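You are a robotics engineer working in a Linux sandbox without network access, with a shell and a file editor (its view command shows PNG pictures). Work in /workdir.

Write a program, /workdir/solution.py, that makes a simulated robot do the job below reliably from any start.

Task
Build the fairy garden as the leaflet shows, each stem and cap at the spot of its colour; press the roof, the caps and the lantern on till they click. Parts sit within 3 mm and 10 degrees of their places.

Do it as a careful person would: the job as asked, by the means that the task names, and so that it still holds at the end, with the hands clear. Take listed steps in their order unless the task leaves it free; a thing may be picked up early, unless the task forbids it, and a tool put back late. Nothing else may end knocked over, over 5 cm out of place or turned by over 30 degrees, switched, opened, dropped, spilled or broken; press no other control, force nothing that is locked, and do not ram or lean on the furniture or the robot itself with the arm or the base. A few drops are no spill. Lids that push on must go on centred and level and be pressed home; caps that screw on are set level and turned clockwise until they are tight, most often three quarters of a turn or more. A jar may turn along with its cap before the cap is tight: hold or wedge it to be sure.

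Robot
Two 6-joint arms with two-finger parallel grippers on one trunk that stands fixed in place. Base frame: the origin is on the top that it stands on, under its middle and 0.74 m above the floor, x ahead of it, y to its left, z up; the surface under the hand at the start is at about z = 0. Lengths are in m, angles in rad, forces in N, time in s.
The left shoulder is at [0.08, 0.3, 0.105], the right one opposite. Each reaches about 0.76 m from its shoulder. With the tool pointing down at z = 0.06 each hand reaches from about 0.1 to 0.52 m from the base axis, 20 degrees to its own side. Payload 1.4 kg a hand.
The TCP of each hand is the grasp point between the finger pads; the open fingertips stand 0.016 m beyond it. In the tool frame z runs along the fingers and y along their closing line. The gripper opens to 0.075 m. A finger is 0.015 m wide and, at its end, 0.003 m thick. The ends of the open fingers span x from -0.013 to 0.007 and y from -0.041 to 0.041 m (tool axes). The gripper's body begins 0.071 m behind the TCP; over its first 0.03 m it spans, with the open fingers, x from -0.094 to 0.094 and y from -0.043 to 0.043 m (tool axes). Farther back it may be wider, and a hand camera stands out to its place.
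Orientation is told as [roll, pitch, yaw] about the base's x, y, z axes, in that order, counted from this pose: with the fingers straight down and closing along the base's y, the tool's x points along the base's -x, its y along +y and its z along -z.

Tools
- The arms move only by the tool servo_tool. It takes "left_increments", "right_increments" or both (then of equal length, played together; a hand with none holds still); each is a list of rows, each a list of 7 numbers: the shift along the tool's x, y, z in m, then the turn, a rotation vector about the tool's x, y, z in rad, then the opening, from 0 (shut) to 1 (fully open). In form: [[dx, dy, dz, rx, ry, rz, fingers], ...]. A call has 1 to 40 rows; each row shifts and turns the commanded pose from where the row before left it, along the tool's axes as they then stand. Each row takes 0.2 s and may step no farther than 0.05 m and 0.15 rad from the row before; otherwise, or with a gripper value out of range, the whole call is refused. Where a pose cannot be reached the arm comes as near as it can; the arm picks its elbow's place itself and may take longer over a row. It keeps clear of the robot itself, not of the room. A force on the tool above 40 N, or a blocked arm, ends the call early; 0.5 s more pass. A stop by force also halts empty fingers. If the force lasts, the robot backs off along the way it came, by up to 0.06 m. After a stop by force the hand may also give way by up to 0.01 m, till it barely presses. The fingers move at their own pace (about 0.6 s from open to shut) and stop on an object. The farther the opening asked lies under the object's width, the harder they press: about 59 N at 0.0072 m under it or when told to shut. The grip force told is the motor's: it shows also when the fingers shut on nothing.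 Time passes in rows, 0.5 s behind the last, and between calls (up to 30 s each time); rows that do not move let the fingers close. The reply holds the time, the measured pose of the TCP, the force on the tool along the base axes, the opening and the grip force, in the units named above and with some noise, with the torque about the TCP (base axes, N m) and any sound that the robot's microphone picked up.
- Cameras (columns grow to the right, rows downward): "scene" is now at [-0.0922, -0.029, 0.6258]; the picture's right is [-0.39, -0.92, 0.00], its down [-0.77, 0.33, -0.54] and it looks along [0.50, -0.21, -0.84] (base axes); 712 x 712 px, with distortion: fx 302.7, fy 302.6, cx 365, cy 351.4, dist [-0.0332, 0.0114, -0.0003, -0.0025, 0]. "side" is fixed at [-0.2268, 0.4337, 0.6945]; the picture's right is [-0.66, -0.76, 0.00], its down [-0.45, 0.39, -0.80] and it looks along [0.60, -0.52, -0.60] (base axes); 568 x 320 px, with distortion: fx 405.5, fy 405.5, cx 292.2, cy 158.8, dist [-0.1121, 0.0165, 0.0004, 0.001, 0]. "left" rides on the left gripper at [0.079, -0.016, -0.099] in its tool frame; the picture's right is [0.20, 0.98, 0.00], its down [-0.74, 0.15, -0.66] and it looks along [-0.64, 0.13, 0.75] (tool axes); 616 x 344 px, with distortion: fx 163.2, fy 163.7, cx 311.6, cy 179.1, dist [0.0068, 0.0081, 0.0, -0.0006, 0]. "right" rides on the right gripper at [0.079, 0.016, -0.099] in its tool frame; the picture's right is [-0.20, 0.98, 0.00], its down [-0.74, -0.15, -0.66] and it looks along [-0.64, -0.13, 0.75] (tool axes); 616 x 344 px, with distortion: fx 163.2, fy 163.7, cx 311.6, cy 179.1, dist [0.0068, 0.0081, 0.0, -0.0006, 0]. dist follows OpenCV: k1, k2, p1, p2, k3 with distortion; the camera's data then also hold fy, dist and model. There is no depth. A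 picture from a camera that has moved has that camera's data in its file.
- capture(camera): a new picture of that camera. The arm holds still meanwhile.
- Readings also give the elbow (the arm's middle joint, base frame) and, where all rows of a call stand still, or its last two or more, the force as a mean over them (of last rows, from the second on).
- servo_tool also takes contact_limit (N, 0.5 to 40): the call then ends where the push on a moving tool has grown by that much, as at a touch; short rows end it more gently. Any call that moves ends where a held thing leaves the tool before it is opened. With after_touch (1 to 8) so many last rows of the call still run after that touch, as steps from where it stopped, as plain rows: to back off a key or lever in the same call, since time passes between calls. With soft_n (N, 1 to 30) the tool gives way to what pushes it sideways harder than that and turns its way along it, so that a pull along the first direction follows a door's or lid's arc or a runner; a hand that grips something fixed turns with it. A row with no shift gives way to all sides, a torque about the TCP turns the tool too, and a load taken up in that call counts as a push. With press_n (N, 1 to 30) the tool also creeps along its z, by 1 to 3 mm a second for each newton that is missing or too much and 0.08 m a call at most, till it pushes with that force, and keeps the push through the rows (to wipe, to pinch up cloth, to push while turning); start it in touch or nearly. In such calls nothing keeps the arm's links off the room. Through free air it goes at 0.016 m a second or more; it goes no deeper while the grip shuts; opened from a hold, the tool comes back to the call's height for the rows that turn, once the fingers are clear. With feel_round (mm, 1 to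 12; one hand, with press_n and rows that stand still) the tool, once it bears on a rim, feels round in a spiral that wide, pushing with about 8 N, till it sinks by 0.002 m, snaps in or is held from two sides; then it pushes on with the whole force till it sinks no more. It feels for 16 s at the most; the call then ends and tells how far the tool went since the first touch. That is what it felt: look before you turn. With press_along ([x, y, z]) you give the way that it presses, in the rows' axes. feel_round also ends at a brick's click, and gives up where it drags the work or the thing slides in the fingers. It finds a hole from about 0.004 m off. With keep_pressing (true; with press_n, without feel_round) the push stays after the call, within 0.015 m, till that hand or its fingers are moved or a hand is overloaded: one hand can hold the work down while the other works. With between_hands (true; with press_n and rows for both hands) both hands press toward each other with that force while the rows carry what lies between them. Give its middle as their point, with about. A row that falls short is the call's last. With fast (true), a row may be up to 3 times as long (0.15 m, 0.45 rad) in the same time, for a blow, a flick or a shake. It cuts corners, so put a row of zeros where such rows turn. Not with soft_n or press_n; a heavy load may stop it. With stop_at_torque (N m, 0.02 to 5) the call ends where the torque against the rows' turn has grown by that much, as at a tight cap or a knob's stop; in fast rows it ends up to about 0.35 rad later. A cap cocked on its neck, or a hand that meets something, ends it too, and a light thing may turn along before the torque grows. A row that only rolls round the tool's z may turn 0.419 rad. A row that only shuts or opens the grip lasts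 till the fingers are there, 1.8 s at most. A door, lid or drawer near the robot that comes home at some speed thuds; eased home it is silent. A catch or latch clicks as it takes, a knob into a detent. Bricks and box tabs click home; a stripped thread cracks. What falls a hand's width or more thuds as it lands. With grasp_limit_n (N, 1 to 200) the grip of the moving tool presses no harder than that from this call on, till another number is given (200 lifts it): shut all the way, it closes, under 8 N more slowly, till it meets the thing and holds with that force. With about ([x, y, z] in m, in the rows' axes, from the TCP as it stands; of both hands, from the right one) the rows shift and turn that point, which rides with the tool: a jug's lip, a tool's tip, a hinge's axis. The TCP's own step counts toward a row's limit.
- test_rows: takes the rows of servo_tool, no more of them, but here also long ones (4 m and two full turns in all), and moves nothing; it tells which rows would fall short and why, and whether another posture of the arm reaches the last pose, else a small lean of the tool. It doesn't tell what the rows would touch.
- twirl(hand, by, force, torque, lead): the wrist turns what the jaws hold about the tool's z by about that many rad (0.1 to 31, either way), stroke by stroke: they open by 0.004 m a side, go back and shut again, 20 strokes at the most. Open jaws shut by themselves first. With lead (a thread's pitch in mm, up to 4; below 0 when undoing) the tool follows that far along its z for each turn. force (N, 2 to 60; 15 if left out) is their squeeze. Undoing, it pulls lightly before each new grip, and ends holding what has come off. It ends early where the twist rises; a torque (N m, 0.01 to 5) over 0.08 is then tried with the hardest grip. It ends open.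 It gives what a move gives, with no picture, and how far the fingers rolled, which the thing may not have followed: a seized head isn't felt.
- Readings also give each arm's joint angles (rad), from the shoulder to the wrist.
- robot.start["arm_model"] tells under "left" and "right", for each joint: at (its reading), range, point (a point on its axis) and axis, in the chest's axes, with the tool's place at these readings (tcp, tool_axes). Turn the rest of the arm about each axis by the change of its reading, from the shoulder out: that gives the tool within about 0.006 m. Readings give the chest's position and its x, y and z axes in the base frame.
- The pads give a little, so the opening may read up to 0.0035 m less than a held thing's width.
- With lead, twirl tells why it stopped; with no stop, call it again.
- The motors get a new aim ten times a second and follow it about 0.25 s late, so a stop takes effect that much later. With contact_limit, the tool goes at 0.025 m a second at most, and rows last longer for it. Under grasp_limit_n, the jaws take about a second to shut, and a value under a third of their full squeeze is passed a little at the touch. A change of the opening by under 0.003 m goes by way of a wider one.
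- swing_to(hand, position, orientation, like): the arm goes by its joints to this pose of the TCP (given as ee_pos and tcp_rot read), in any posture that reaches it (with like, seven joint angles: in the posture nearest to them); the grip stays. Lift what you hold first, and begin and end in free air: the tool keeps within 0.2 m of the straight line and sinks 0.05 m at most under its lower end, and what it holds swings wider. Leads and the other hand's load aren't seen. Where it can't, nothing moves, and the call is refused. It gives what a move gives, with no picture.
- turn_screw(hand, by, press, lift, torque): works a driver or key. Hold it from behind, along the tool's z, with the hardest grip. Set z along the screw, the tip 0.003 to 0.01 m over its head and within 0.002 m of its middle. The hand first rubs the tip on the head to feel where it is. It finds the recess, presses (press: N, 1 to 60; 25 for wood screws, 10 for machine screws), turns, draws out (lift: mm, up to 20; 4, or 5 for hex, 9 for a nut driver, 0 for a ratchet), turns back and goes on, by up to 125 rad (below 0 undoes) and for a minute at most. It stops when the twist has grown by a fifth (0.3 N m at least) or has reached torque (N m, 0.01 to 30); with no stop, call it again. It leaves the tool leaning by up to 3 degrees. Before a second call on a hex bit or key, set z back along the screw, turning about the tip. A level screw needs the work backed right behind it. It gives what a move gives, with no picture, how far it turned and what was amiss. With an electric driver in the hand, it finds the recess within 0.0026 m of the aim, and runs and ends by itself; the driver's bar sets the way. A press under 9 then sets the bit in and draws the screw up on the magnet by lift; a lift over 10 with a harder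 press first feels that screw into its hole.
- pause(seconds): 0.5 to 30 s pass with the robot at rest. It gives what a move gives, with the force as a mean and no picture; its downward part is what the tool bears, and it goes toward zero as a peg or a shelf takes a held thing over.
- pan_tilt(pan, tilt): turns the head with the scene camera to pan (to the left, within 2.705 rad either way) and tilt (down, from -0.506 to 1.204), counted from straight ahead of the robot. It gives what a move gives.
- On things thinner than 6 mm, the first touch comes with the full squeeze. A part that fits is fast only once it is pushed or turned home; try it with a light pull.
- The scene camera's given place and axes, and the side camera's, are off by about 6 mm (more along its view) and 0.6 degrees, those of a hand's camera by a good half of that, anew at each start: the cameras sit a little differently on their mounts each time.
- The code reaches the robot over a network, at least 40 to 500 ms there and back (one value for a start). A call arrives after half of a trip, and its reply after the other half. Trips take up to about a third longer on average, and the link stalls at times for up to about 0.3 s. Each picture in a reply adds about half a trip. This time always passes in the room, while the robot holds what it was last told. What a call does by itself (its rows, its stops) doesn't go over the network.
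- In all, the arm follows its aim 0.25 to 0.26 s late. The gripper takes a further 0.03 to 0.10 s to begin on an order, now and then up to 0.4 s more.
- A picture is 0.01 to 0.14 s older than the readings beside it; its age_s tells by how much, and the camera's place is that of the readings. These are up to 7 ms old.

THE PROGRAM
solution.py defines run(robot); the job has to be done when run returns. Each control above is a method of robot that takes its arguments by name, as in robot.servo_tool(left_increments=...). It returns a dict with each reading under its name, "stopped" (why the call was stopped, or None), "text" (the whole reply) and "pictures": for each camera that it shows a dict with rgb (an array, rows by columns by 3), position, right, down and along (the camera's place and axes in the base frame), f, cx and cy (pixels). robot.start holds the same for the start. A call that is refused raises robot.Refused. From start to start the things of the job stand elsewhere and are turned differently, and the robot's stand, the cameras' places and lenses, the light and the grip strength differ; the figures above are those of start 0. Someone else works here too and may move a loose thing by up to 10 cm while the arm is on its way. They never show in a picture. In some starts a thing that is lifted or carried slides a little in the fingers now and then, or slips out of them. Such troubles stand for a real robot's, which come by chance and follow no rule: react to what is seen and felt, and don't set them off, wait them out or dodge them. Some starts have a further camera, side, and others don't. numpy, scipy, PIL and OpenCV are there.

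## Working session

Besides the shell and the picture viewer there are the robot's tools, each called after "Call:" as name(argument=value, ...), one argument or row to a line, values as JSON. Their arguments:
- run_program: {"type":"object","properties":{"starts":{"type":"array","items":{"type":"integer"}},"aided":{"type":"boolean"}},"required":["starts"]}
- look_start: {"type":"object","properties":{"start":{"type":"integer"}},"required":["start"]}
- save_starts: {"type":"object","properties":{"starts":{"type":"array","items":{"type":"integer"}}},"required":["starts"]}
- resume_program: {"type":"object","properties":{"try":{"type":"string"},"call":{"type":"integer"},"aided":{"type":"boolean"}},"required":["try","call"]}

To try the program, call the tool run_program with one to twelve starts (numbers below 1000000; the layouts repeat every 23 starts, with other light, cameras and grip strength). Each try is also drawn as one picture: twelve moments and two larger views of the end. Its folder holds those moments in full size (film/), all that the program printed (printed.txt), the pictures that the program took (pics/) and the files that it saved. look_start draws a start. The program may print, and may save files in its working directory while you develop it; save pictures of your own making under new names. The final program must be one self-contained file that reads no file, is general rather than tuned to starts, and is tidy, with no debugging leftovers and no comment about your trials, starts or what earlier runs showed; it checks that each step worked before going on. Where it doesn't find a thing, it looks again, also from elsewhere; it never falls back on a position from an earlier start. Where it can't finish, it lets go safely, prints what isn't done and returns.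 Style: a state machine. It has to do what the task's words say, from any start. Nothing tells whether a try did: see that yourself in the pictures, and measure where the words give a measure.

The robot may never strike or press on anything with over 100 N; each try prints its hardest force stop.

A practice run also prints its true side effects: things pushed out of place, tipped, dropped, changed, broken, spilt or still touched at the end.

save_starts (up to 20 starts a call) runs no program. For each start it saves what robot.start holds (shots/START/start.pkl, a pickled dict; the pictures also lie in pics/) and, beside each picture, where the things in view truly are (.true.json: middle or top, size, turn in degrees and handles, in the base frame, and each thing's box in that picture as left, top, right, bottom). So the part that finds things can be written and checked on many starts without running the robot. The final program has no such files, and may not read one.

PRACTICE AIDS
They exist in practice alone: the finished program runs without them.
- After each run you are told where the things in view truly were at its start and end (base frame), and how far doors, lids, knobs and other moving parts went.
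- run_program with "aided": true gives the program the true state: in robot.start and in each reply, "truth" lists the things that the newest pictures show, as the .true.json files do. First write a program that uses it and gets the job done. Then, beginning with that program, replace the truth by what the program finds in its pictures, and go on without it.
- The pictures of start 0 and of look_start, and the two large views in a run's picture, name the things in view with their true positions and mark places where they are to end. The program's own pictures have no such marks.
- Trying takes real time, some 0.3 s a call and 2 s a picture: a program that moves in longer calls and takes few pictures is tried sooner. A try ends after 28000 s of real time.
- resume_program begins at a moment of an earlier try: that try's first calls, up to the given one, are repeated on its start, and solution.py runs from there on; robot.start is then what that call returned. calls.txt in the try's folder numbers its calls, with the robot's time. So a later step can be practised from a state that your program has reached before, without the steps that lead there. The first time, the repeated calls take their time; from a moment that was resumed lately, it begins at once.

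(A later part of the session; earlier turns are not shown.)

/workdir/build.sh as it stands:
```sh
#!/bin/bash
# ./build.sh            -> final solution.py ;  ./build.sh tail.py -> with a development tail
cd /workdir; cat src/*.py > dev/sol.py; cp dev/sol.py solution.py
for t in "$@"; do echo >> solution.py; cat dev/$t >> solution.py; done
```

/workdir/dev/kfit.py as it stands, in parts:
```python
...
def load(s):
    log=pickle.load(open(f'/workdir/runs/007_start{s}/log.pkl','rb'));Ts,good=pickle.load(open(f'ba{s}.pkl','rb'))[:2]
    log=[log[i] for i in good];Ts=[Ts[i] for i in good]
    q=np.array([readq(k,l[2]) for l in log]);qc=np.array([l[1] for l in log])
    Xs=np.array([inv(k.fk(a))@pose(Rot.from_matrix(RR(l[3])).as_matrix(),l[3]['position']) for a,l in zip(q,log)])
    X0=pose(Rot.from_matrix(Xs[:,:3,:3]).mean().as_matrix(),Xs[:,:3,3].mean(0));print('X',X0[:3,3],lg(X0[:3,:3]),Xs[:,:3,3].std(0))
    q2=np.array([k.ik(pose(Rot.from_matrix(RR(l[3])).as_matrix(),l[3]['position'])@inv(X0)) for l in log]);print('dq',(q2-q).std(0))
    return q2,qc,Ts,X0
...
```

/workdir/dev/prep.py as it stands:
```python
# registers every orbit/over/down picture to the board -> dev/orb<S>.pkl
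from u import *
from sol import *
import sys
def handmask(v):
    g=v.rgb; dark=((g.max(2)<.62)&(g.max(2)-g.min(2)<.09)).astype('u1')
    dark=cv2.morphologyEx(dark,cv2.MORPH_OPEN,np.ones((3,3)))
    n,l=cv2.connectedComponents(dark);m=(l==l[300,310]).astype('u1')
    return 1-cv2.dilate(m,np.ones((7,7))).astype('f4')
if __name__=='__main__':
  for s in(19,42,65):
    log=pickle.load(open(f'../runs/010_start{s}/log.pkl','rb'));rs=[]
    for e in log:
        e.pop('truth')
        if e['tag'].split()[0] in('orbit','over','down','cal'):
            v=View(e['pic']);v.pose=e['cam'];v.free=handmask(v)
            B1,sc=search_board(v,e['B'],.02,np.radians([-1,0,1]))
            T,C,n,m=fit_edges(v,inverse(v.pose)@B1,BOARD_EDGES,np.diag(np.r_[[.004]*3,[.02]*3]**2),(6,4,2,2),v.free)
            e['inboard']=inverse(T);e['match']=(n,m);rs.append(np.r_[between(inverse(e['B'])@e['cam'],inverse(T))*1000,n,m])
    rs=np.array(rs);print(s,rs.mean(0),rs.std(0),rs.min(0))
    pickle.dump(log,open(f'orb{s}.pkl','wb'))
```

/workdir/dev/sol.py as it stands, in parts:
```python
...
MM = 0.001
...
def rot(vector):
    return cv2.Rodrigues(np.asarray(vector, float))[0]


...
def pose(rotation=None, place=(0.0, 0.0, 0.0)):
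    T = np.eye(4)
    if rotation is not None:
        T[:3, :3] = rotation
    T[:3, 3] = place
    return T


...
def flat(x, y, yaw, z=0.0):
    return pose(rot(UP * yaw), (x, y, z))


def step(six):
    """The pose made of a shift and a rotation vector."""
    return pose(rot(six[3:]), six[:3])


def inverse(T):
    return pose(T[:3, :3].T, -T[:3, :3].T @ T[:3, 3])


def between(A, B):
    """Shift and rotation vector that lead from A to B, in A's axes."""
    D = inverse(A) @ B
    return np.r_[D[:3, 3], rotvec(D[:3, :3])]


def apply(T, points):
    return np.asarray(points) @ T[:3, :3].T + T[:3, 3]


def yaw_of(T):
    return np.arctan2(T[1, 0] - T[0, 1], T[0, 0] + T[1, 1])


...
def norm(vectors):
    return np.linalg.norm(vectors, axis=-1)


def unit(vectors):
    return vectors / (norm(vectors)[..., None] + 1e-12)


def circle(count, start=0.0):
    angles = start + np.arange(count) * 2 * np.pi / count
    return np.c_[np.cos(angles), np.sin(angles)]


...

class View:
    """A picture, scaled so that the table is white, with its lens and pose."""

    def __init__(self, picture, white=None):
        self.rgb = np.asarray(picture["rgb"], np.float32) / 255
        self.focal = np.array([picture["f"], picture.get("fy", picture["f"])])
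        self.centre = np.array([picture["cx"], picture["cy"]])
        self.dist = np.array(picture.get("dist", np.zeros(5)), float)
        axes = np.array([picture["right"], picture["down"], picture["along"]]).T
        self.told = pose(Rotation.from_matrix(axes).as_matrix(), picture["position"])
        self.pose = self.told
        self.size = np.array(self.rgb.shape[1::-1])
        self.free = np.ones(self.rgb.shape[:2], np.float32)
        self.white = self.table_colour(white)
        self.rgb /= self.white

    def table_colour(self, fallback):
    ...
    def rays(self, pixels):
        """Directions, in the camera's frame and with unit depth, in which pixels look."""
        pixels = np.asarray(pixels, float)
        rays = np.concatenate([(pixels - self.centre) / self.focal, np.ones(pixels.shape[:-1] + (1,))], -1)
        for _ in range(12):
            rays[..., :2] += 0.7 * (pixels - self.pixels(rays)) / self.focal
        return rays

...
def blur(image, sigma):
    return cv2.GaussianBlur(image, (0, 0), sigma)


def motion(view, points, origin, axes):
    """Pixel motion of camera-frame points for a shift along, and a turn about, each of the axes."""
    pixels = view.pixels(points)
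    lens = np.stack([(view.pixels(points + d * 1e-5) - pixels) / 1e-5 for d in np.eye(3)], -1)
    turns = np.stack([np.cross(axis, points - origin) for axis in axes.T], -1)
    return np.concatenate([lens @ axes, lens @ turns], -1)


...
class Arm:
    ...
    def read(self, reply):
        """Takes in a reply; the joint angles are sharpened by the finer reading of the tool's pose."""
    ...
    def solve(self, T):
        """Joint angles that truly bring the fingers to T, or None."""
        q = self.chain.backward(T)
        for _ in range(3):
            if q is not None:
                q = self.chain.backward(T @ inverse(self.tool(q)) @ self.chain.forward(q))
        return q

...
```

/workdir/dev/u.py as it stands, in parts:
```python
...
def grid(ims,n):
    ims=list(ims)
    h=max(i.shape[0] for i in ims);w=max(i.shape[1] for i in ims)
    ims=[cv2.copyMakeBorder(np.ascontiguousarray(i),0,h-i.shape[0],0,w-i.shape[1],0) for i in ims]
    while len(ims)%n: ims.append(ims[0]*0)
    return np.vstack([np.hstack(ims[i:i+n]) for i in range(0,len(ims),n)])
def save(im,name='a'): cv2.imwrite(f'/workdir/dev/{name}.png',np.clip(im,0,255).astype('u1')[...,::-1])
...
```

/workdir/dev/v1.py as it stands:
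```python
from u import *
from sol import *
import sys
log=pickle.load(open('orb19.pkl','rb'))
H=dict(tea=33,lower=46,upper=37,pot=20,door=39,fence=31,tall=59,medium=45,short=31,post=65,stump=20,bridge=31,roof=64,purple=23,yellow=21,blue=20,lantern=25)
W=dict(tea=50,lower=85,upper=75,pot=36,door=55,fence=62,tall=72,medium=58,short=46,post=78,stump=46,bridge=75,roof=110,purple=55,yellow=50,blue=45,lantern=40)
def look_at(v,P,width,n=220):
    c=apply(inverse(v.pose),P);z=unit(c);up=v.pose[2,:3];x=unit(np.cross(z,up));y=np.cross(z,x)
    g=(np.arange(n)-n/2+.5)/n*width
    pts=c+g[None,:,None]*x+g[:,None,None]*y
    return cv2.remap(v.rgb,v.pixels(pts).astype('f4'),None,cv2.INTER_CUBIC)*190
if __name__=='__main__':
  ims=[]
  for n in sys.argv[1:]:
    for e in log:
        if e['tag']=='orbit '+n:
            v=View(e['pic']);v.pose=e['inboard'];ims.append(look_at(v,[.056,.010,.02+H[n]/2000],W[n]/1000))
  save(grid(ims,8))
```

View /workdir/dev/a.png

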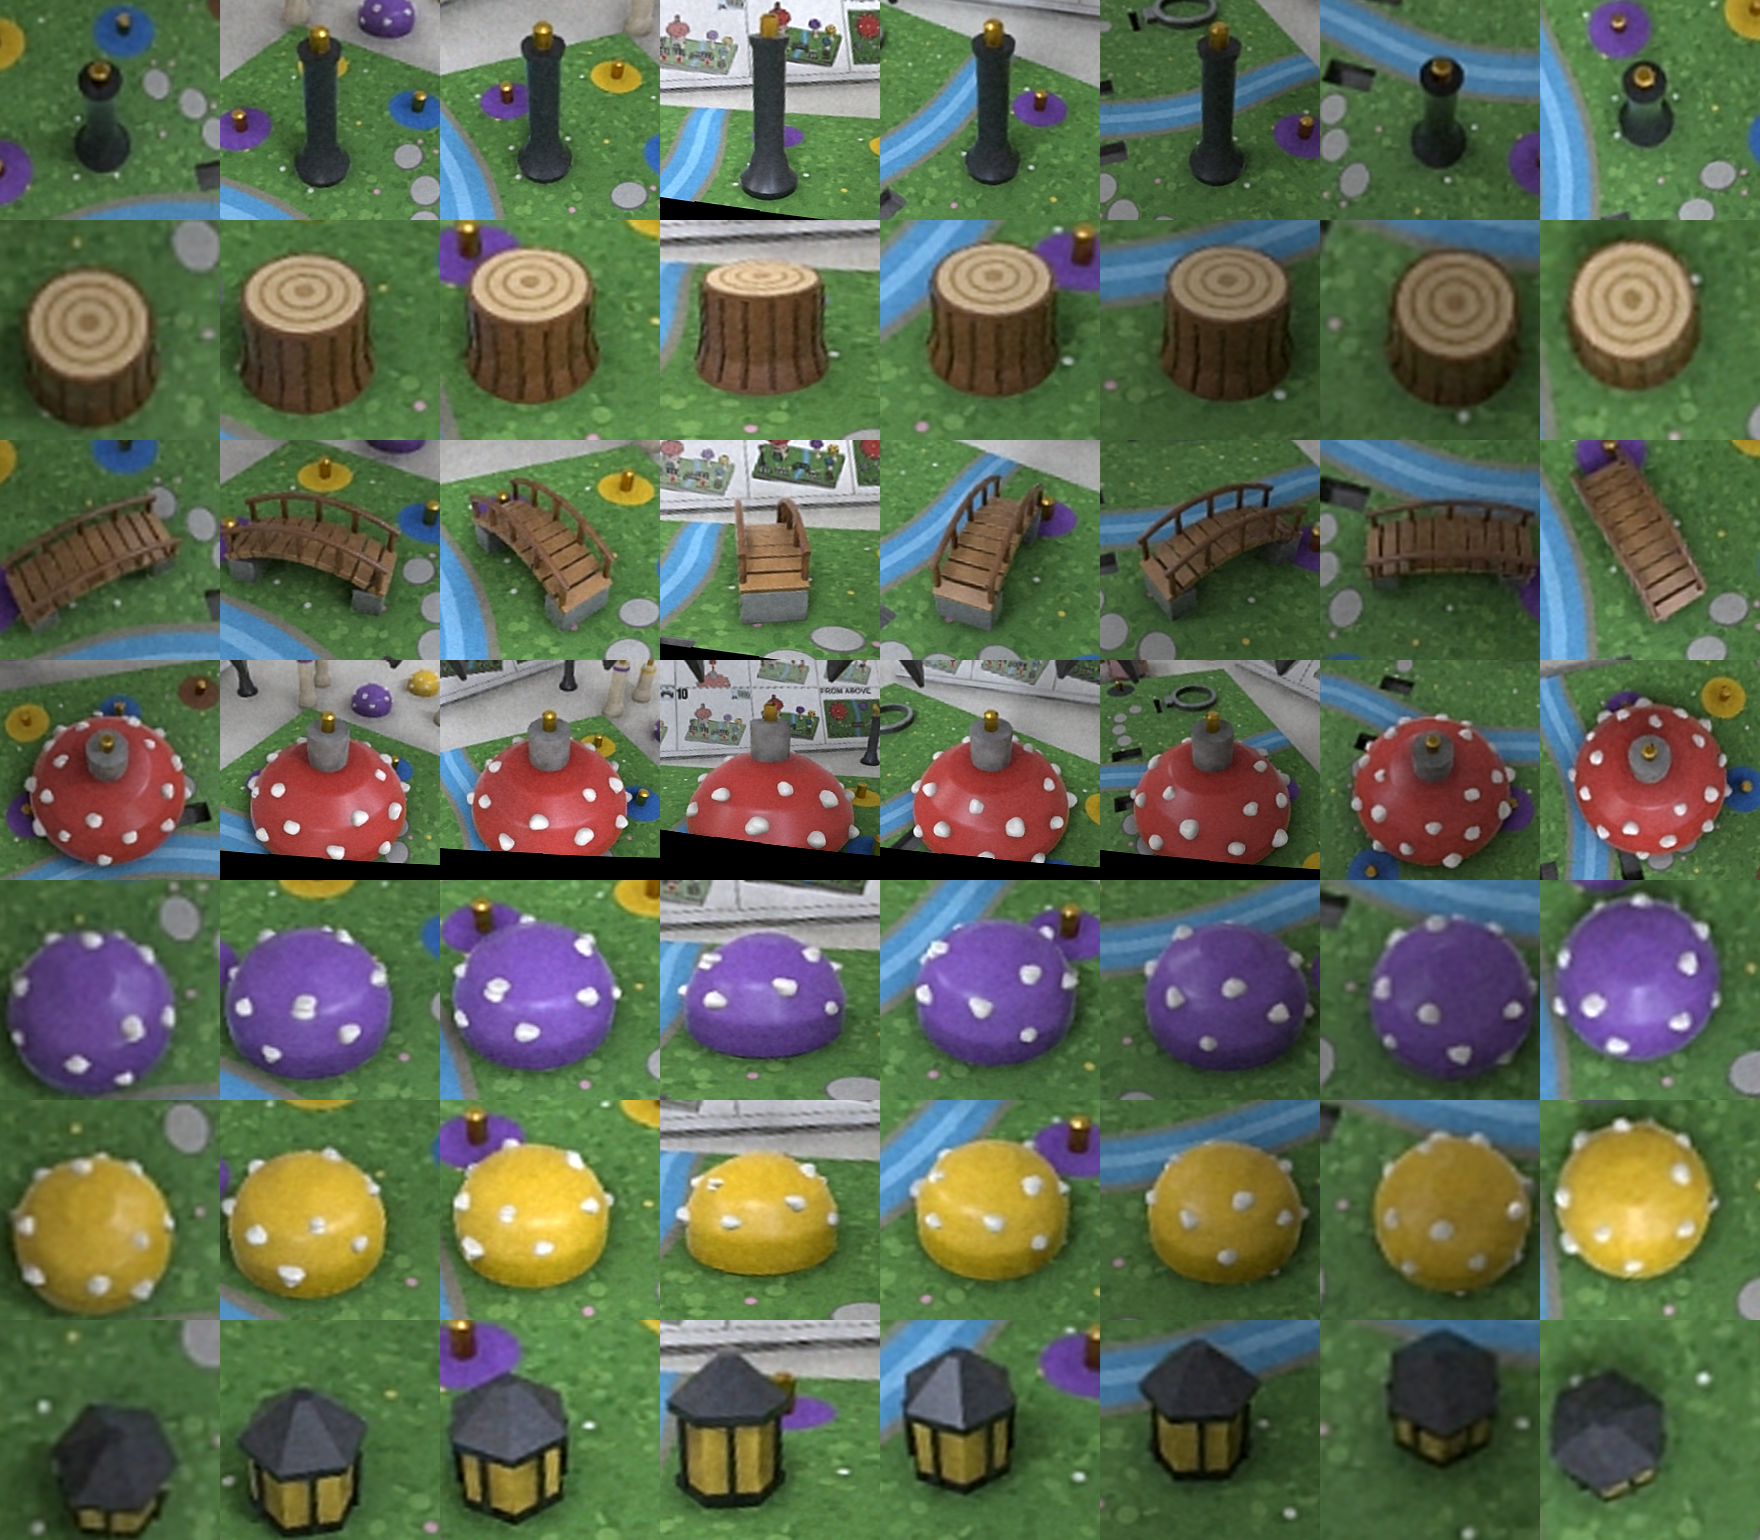

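```bash
cd /workdir
cat > src/34_shape.py <<'E'

# ---------------------------------------------------------------- shapes

def lathe(profile, sides=24, start=0.0):
    """Faces of a turned body; its profile (radius, height, paint) runs outwards, up and inwards."""
    ring, faces = circle(sides, start), []
    for (r0, z0, _), (r1, z1, paint) in zip(profile, profile[1:]):
        cuts = np.linspace((r0, z0), (r1, z1), int(np.hypot(r1 - r0, z1 - z0) / 14) + 2)
        loops = [np.c_[ring * r, np.full(sides, z)] for r, z in cuts]
        for low, high in zip(loops, loops[1:]):
            faces += [(np.array([low[i - 1], low[i], high[i], high[i - 1]]), paint) for i in range(sides)]
    return faces


def slab(xs, bottoms, tops, front, back, paint):
    """Faces of a flat piece between two curves over x, which reaches from y = front to y = back."""
    xs, bottoms, tops = np.broadcast_arrays(xs, bottoms, tops)
    cuts = [np.array([(x, front, low), (x, back, low), (x, back, high), (x, front, high)], float)
            for x, low, high in zip(xs, bottoms, tops)]
    faces = [np.array([a[i - 1], a[i], b[i], b[i - 1]]) for a, b in zip(cuts, cuts[1:]) for i in range(4)]
    return [(face, paint) for face in faces + [cuts[0][::-1], cuts[-1]]]


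def boss(profile, radius, height, degrees):
    """A small turned body that stands out of a wall, so many degrees round from the front."""
    T = flat(0, 0, np.radians(degrees)) @ pose(rot([np.pi / 2, 0, 0]), (0, -radius, height))
    return [(apply(T, corners), paint) for corners, paint in lathe(profile, 12)]


class Shape:
    """A body made of painted four-cornered faces."""

    def __init__(self, faces, trim=()):
        corners, paints = zip(*faces, *trim)
        self.corners = np.array(corners) * MM
        self.colours = np.array([PAINTS[paint] for paint in paints], np.float32)
        self.centres = self.corners.mean(1)
        cross = np.cross(self.corners[:, 2] - self.corners[:, 0], self.corners[:, 3] - self.corners[:, 1])
        self.areas, self.normals = norm(cross) / 2, unit(cross * 1e6)
        self.lead = np.repeat([0.0, 0.01], [len(faces), len(trim)])


class Drawing:
    """How a shape would look in a view: colour, cover, normal and depth within a window."""

    def __init__(self, view, shape, T, margin, fine=3):
        self.cover = None
        C = inverse(view.pose) @ T
        centres, normals = apply(C, shape.centres), shape.normals @ C[:3, :3].T
        facing = (centres * normals).sum(1)
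        shown = np.flatnonzero((facing < -1e-6) & (centres[:, 2] > 0.02))
        if len(shown) == 0:
            return
        shown = shown[np.argsort(shape.lead[shown] - norm(centres[shown]))]
        corners = apply(C, shape.corners[shown])
        pixels = view.pixels(corners)
        low = np.maximum(pixels.min((0, 1)) - margin, 0).astype(int)
        high = np.minimum(pixels.max((0, 1)) + margin + 2, view.size).astype(int)
        if (high - low <= margin + 3).any():
            return
        self.window = np.s_[low[1]:high[1], low[0]:high[0]]
        faces = np.zeros((high - low)[::-1] * fine, np.uint16)
        for number, face in enumerate((((pixels - low + 0.5) * fine - 0.5) * 16).round().astype(np.int32), 1):
            cv2.fillConvexPoly(faces, face, number, 8, 4)
        table = np.zeros((2, len(shown) + 1, 4), np.float32)
        table[0, 1:, :3], table[1, 1:, :3], table[:, 1:, 3] = shape.colours[shown], shape.normals[shown] @ T[:3, :3].T, 1
        colour, normal = (cv2.resize(column.take(faces, 0), high - low, interpolation=cv2.INTER_AREA) for column in table)
        self.colour, self.normal, self.cover = colour[..., :3], normal[..., :3], colour[..., 3]
        face = faces[fine // 2::fine, fine // 2::fine].astype(int) - 1
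        slant = np.minimum((normals[shown][face] * view.grid[self.window]).sum(2), -1e-6)
        depth = np.clip(facing[shown][face] / slant, corners[..., 2].min(1)[face], corners[..., 2].max(1)[face])
        self.depth = np.where(face >= 0, depth, FAR).astype(np.float32)


def fill(image, known, sigma):
    """A smoothed image in which what is known spreads over the rest."""
    both = np.dstack([image * known[..., None], known])
    both = blur(both, sigma) + 0.003 * cv2.blur(both, (25, 25)) + 1e-6 * both.mean((0, 1))
    return both[..., :-1] / (both[..., -1:] + 1e-12)


def compare(view, shape, T, slack):
    """Sets a drawing of the shape against the picture, allowing for an offset of `slack` pixels.

    Returns the normal equations for a better pose, and the misfit with and without the shape.
    """
    drawing = Drawing(view, shape, T, 6 + 2 * slack)
    if drawing.cover is None or (drawing.depth < FAR).sum() < 12:
        return np.zeros((6, 6)), np.zeros(6), 0.0, 0.0
    seen = view.rgb[drawing.window]
    colour, normal, cover = (blur(layer, 0.7) for layer in (drawing.colour, drawing.normal, drawing.cover))
    depth = fill(drawing.depth[..., None], np.float32(drawing.depth < FAR), 0.8)
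    free = cv2.erode(np.float32(view.depth[drawing.window] > depth[..., 0]), np.ones((3, 3)))
    away = cv2.distanceTransform(np.uint8(drawing.cover < 0.5), cv2.DIST_L2, 3)
    behind = fill(seen, np.clip(away - 1.4 - slack, 0, 1) * free, 1.5)
    weight = free * (away < 3 + 1.5 * slack)
    own = seen - (1 - cover[..., None]) * behind

    # Light: a level that depends on the way a face turns, and a slowly changing shade.
    terms = np.dstack([np.ones_like(cover), normal / (cover[..., None] + 1e-4)])
    power, product = (colour ** 2).sum(2), (colour * own).sum(2)
    stray = ((own - colour * (product / (power + 1e-4))[..., None]) ** 2).sum(2)
    trust = weight * cover ** 2 / (1 + stray / 0.08 ** 2)
    flat_terms = terms.reshape(-1, 4)
    firm = 0.02 * (trust * power).sum() + 0.01
    light = np.linalg.solve(flat_terms.T @ (flat_terms * (trust * power).reshape(-1, 1)) + firm * np.eye(4),
                            flat_terms.T @ (trust * product).ravel() + firm * DAYLIGHT)
    level = np.clip(terms @ np.float32(light), 0.35, 1.5)
    firm = 0.15 * (trust * power).sum() / (trust.sum() + 1e-3) + 1e-4
    shade = (blur(trust * level * product, 3 + 2 * slack) + firm) / (blur(trust * level ** 2 * power, 3 + 2 * slack) + firm)
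    colour, shade = colour * level[..., None], np.clip(shade, 0.7, 1.3)[..., None]

    slopes = [shade * np.gradient(colour, axis=axis) - behind * np.gradient(cover, axis=axis)[..., None] for axis in (1, 0)]
    layers = [layer @ CONTRAST for layer in (own - shade * colour, seen - behind, *slopes)]
    gap, plain, *slopes = (blur(layer * free[..., None], 0.7 * slack) for layer in layers) if slack else layers
    misfit, without = (gap ** 2).sum(2), (plain ** 2).sum(2)
    usual = np.median(misfit[weight > 0]) + 0.015 ** 2 if weight.any() else 1.0
    slopes = np.stack(slopes, -1)[weight > 0]
    steep = (slopes ** 2).sum((1, 2))
    scale = usual + steep * (0.4 + 0.5 * slack) ** 2
    root = np.sqrt(1 / (1 + misfit[weight > 0] / scale / 3) / scale / 12)[:, None]
    C = inverse(view.pose) @ T
    flow = motion(view, (view.grid[drawing.window] * depth)[weight > 0].astype(float), C[:3, 3], C[:3, :3])
    J = (-(slopes * root[..., None]) @ flow).reshape(-1, 6)
    cost = [(weight * np.log1p(each / 0.06 ** 2)).sum() for each in (misfit, without)]
    return J.T @ J, J.T @ (gap[weight > 0] * root).ravel(), *cost


def fit_shape(views, shape, T, spread, slacks=(2, 1, 0, 0), centre=None):
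    """The pose near T that fits the views best, held to `centre` by the covariance `spread` (own axes).

    Returns the pose, the share of the pictures' contrast there that the shape explains, and the covariance.
    """
    centre = T if centre is None else centre
    prior = np.linalg.inv(spread)
    for slack in slacks:
        H, g, misfit, without = (sum(terms) for terms in zip(*(compare(view, shape, T, slack) for view in views)))
        covariance = np.linalg.inv(H + prior)
        T = T @ step(covariance @ (1.2 * g - prior @ between(centre, T)))
    return T, (without - misfit) / (without + 10), covariance


def sigmas(*six):
    """Covariance of a pose from three deviations in millimetres and three in degrees."""
    return np.diag((np.array(six) * np.repeat([MM, np.pi / 180], 3) + 1e-6) ** 2)

E
python3 - <<'E'
import re
p='/workdir/src/30_view.py';s=open(p).read()
s=s.replace('''class View:
    """A picture, scaled so that the table is white, with its lens and pose."""
''','''FAR = 9.0
DAYLIGHT = np.array([0.85, 0.0, 0.0, 0.15])
CONTRAST = np.array([[0.4, 0.4, 0.4], [1.0, -1.0, 0.0], [0.6, 0.6, -1.2]], np.float32).T


class View:
    """A picture, scaled so that the table is white, with its lens and pose."""

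    grids = {}
''')
s=s.replace('''        self.white = self.table_colour(white)
''','''        self.depth = np.full(self.rgb.shape[:2], FAR, np.float32)
        lens = (*self.focal, *self.centre, *self.dist)
        if lens not in self.grids:
            self.grids[lens] = np.float32(self.rays(np.indices(self.size).T))
        self.grid = self.grids[lens]
        self.white = self.table_colour(white)
''')
open(p,'w').write(s)
E
cat > dev/kit0.py <<'E'
# parametrised kit for shape fitting: P(name,value) marks a free number
from sol import *
import sol,json,os
PAINTS=dict(cream=(1.05,1,.85),creamtop=(1.05,1,.85),inner=(.6,.56,.46),pink=(1.0,.72,.78),pinktop=(1,.72,.78),pinkin=(.5,.33,.35),brass=(.75,.55,.2),frame=(.4,.27,.2),pane=(.9,.7,.25),stone=(.65,.65,.68),clay=(.85,.42,.22),clayin=(.3,.12,.06),teal=(.15,.55,.58),
 white=(1.05,1.05,1.1),purple=(.6,.33,.9),yellow=(1.1,.85,.2),blue=(.2,.5,.95),iron=(.25,.26,.3),bark=(.42,.27,.17),sawn=(1,.82,.6),wood=(.65,.45,.3),rail=(.5,.33,.23),red=(.95,.25,.23),wax=(1.05,1.07,1.15),flame=(1.1,.85,.5),dark=(.2,.2,.18),glass=(.8,.62,.22),finger=(.3,.3,.33),rack=(1,.8,.58))
VAL=json.load(open('/workdir/dev/kit.json')) if os.path.exists('/workdir/dev/kit.json') else {}
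PAINTS.update(VAL.get('paints',{}));sol.PAINTS=PAINTS
def make(n,over={}):
    used={}
    def P(k,v): used[k]=over.get(k,VAL.get(n,{}).get(k,v));return used[k]
    trim=[]
    def window(r,z,a): return boss([(P('wr',6.3),0,''),(P('wr',6.3),.8,'frame'),(P('wi',4.8),.8,'frame'),(0,.8,'pane')],r,z,a)
    def peg(z): return [(3,z+6,'brass'),(2,z+7,'brass'),(0,z+7,'brass')]
    hole=[(0,0,''),(3.5,0,'dark')]
    if n=='tea': f=lathe([(0,0,''),(16,0,'wax'),(17,1,'wax'),(P('r',17),P('h',16),'wax'),(P('fr',2),P('h',16),'wax'),(P('fw',3.8),P('fz',23),'flame'),(P('fw2',2.6),29,'flame'),(0,33,'flame')])
    if n=='lower':
        prof=[(P('ri',21.5),0,''),(P('r0',26),0,'cream'),(P('r1',27),P('z1',10),'cream'),(P('r2',26.4),20,'cream'),(P('r3',26),P('z3',28),'cream'),(P('r4',25),P('h',46),'cream'),(P('ri',21.5),P('h',46),'creamtop'),(P('ri',21.5),28,'inner'),(P('ri',21.5),20,'inner'),(P('ri',21.5),0,'inner')]
        f=[(c,p) for c,p in lathe(prof,32) if not(c[:,1].mean()<0 and np.hypot(c[:,0].mean(),max(c[:,2].mean()-19,0))<10.5)]
        trim=window(P('wd',25.6),P('wz',29),P('wa',70))+window(P('wd',25.6),P('wz',29),-P('wa',70))
    if n=='upper':
        f=lathe([(P('ri',16),0,''),(P('rs',20.9),0,'pinkin'),(P('rs',20.9),P('zs',7),'pinkin'),(P('r0',25),P('zs',7),'pink'),(P('r1',23.5),22,'pink'),(P('r2',22.5),P('h',37),'pink'),(P('ri',16),P('h',37),'pinktop'),(P('ri',16),0,'pinkin')],32)
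        trim=sum((window(P('wd',23.5),P('wz',22),a) for a in(0,P('wa',120),-P('wa',120))),[])
    if n=='pot': f=lathe(hole+[(P('r0',8.5),0,'clay'),(P('r0',8.5),P('z0',3),'clay'),(P('r1',7.5),P('z0',3)+1,'clay'),(P('r2',7.2),P('z2',15),'clay'),(P('r3',8.3),P('z2',15)+1,'clay'),(P('r3',8.3),P('h',20),'clay'),(P('ri',5.5),P('h',20),'clay'),(P('ri',5.5),12,'clayin'),(0,12,'clayin')])
    if n=='door':
        a=np.linspace(np.pi,0,11);f=slab(P('w',12)*np.cos(a),0,P('z',27)+(P('h',39)-P('z',27))*np.sin(a),-P('t',2.5),P('t',2.5),'teal');trim=boss([(P('kr',2),0,''),(0,.6,'brass')],2.5,P('kz',22),0)
    if n=='fence':
        t=P('t',2.5);w=P('w',2.8);pitch=P('p',9.6);f=[]
        for x in np.arange(-2,3)*pitch: f+=slab([x-w,x,x+w],0,[P('z',27),P('h',31),P('z',27)],-t,t,'white')
        for x in np.arange(-2,2)*pitch: f+=slab([x+w,x+pitch-w],0,P('zf',9),-t,t,'white')+slab([x+w,x+pitch-w],P('r0',19),P('r1',22),-P('rt',1.5),P('rt',1.5),'white')
    if n in('tall','medium','short'):
        h=P('h',dict(tall=52,medium=38,short=24)[n]);c=dict(tall='purple',medium='yellow',short='blue')[n]
        f=lathe(hole+[(P('r0',10),0,'cream'),(P('r1',11),P('z1',3.5),'cream'),(P('r2',8),P('z2',14),'cream'),(P('rb',7.5),h-P('b0',6),'cream'),(P('rb',7.5),h-P('b1',3),c),(P('rt',7),h,'cream'),(3,h,'cream')]+peg(h))
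    if n=='post': h=P('h',58);f=lathe(hole+[(P('r0',11.5),0,'iron'),(P('r0',11.5),P('z0',2.5),'iron'),(P('r1',7),P('z1',10),'iron'),(P('r2',5.8),16,'iron'),(P('r3',5.5),h-4,'iron'),(P('r4',6.5),h-2,'iron'),(P('r4',6.5),h,'iron'),(3,h,'iron')]+peg(h))
    if n=='stump': f=lathe(hole+[(P('r0',15),0,'bark'),(P('r1',13),P('z1',6),'bark'),(P('r2',12.8),P('h',20),'bark'),(P('r3',12),P('h',20),'bark'),(0,P('h',20),'sawn')])
    if n=='bridge':
        x=np.linspace(-28,28,11);arch=lambda x:P('top',21)-P('sag',9)*(x/28)**2
        f=slab(x,arch(x)-P('dt',2.5),arch(x),-10,10,'wood')
        for s in(-23,23): f+=slab([s-5,s+5],0,P('fz',11),-10,10,'stone')
        x=np.linspace(-1,1,9)*P('rl',25);ry=P('ry',9);rh=P('rh',9.5);rt=P('rt',1)
        for y in(-ry,ry):
            trim+=slab(x,arch(x)+rh-2*rt,arch(x)+rh,y-rt,y+rt,'rail')
            for px in np.linspace(-1,1,5)*P('pl',24): trim+=slab([px-rt,px+rt],arch(px),arch(px)+rh-2*rt,y-rt,y+rt,'rail')
    if n=='roof': h=P('h',57);f=lathe([(0,0,''),(15.4,0,'cream'),(15.4,P('z0',8),'cream'),(P('r0',38),P('z0',8),'red'),(P('r1',40),P('z1',12),'red'),(P('r2',37),22,'red'),(P('r3',29),32,'red'),(20,P('z4',38),'red'),(P('rs',9),P('z5',42),'red'),(P('rs',9),h,'stone'),(3,h,'stone')]+peg(h),32)
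    if n in('purple','yellow','blue'):
        r=P('r',dict(purple=20,yellow=18,blue=16)[n]);h=P('h',dict(purple=23,yellow=21,blue=19)[n])
        f=lathe(hole+[(r-1,0,n),(r,1.5,n),(r*P('a',.97),h*.3,n),(r*P('b',.83),h*.6,n),(r*P('c',.62),h*.82,n),(r*.3,h*P('d',.96),n),(0,h,n)])
    if n=='lantern':
        f=lathe(hole+[(P('r0',10.5),0,'iron'),(P('r0',10.5),P('z0',2.5),'iron'),(P('r1',9),P('z0',2.5),'iron'),(P('r1',9),P('z1',16),'glass'),(P('r2',11.5),P('z1',16),'iron'),(P('r2',11.5),P('z2',17.5),'iron'),(P('r3',2),P('h',26),'iron'),(0,P('h',26),'iron')],6)
        for a in range(6): trim+=[(apply(flat(0,0,a*np.pi/3+np.radians(P('ba',30))),c),p) for c,p in slab([P('br',9)-.8,P('br',9)+.8],P('z0',2.5),P('z1',16),-P('bw',.8),P('bw',.8),'iron')]
        f+=trim;trim=[]
    return Shape(f,trim),used
E
cat > dev/t_fit.py <<'E'
from u import *
from kit0 import *
from prep import handmask
import sys,time
from v1 import look_at,H,W
YAWED=('lower','upper','door','fence','bridge','lantern')
def views(log,n,tag='orbit'):
    out=[]
    for e in log:
        if e['tag']==tag+' '+n and e['match'][0]>80:
            v=View(e['pic']);v.pose=e['inboard'];out.append(v)
    return out
def first(vs,n,log):
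    sh,_=make(n);best=None
    for yaw in ((.29,) if n!='bridge' else (.29+1.57,)) if n!='lantern' else (0,.35,.7):
      for dx in((0,) if n!='lantern' else (0,.003,-.003)):
        T,q,C=fit_shape(vs,sh,flat(.056+dx,.010,yaw,.02),sigmas(5,5,0,0,0,10*(n in YAWED)),(4,3,2,2,1,1,0,0))
        if best is None or q>best[1]: best=T,q
    return best
def overlay(v,sh,T,n):
    d=Drawing(v,sh,T,5);w=View.__new__(View);w.__dict__=dict(v.__dict__);w.rgb=v.rgb.copy()
    lev=.85*d.cover+.15*d.normal[...,2];w.rgb[d.window]=d.colour*(lev/(d.cover+1e-4))[...,None]+(1-d.cover[...,None])*v.rgb[d.window]
    P=apply(T,[0,0,H[n]/2000]);return look_at(v,P,W[n]/1000),look_at(w,P,W[n]/1000)
if __name__=='__main__':
    log=pickle.load(open('orb19.pkl','rb'));ims=[]
    for n in H:
        if n in('tea','blue'): continue
        vs=views(log,n);t=time.time();T,q=first(vs,n,log);sh,_=make(n)
        print(n,len(sh.areas),(T[:3,3]*1000).round(2),np.degrees(yaw_of(T)).round(1),round(q,2),round(time.time()-t,2))
        ims+=overlay(vs[3],sh,T,n)+overlay(vs[1],sh,T,n)
    save(grid(ims,8))
E
./build.sh && cd dev && python3 t_fit.py
```

```text
lower 424 [54.49  8.77 20.  ] 16.7 0.6 0.46
upper 460 [53.75  7.61 20.  ] 17.1 0.58 0.4
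pot 240 [55.23  9.91 20.  ] 16.6 0.57 0.17
door 54 [56.18 10.63 20.  ] 16.9 0.52 0.2
fence 98 [53.55  8.39 20.  ] 15.5 0.58 0.25
tall 312 [55.41 15.64 20.  ] 16.6 0.65 0.25
medium 288 [55.35 14.72 20.  ] 16.6 0.68 0.23
short 264 [52.24 14.9  20.  ] 16.6 0.63 0.19
post 336 [55.   13.34 20.  ] 16.6 0.73 0.28
stump 168 [53.56 14.55 20.  ] 16.6 0.63 0.23
bridge 182 [53.11 16.32 20.  ] 106.1 0.49 0.37
roof 512 [56.03  9.79 20.  ] 16.6 0.37 0.83
purple 216 [53.98 14.49 20.  ] 16.6 0.46 0.3
yellow 192 [53.11 14.56 20.  ] 16.6 0.52 0.26
lantern 90 [48.39 10.6  20.  ] 13.8 0.56 1.68
```

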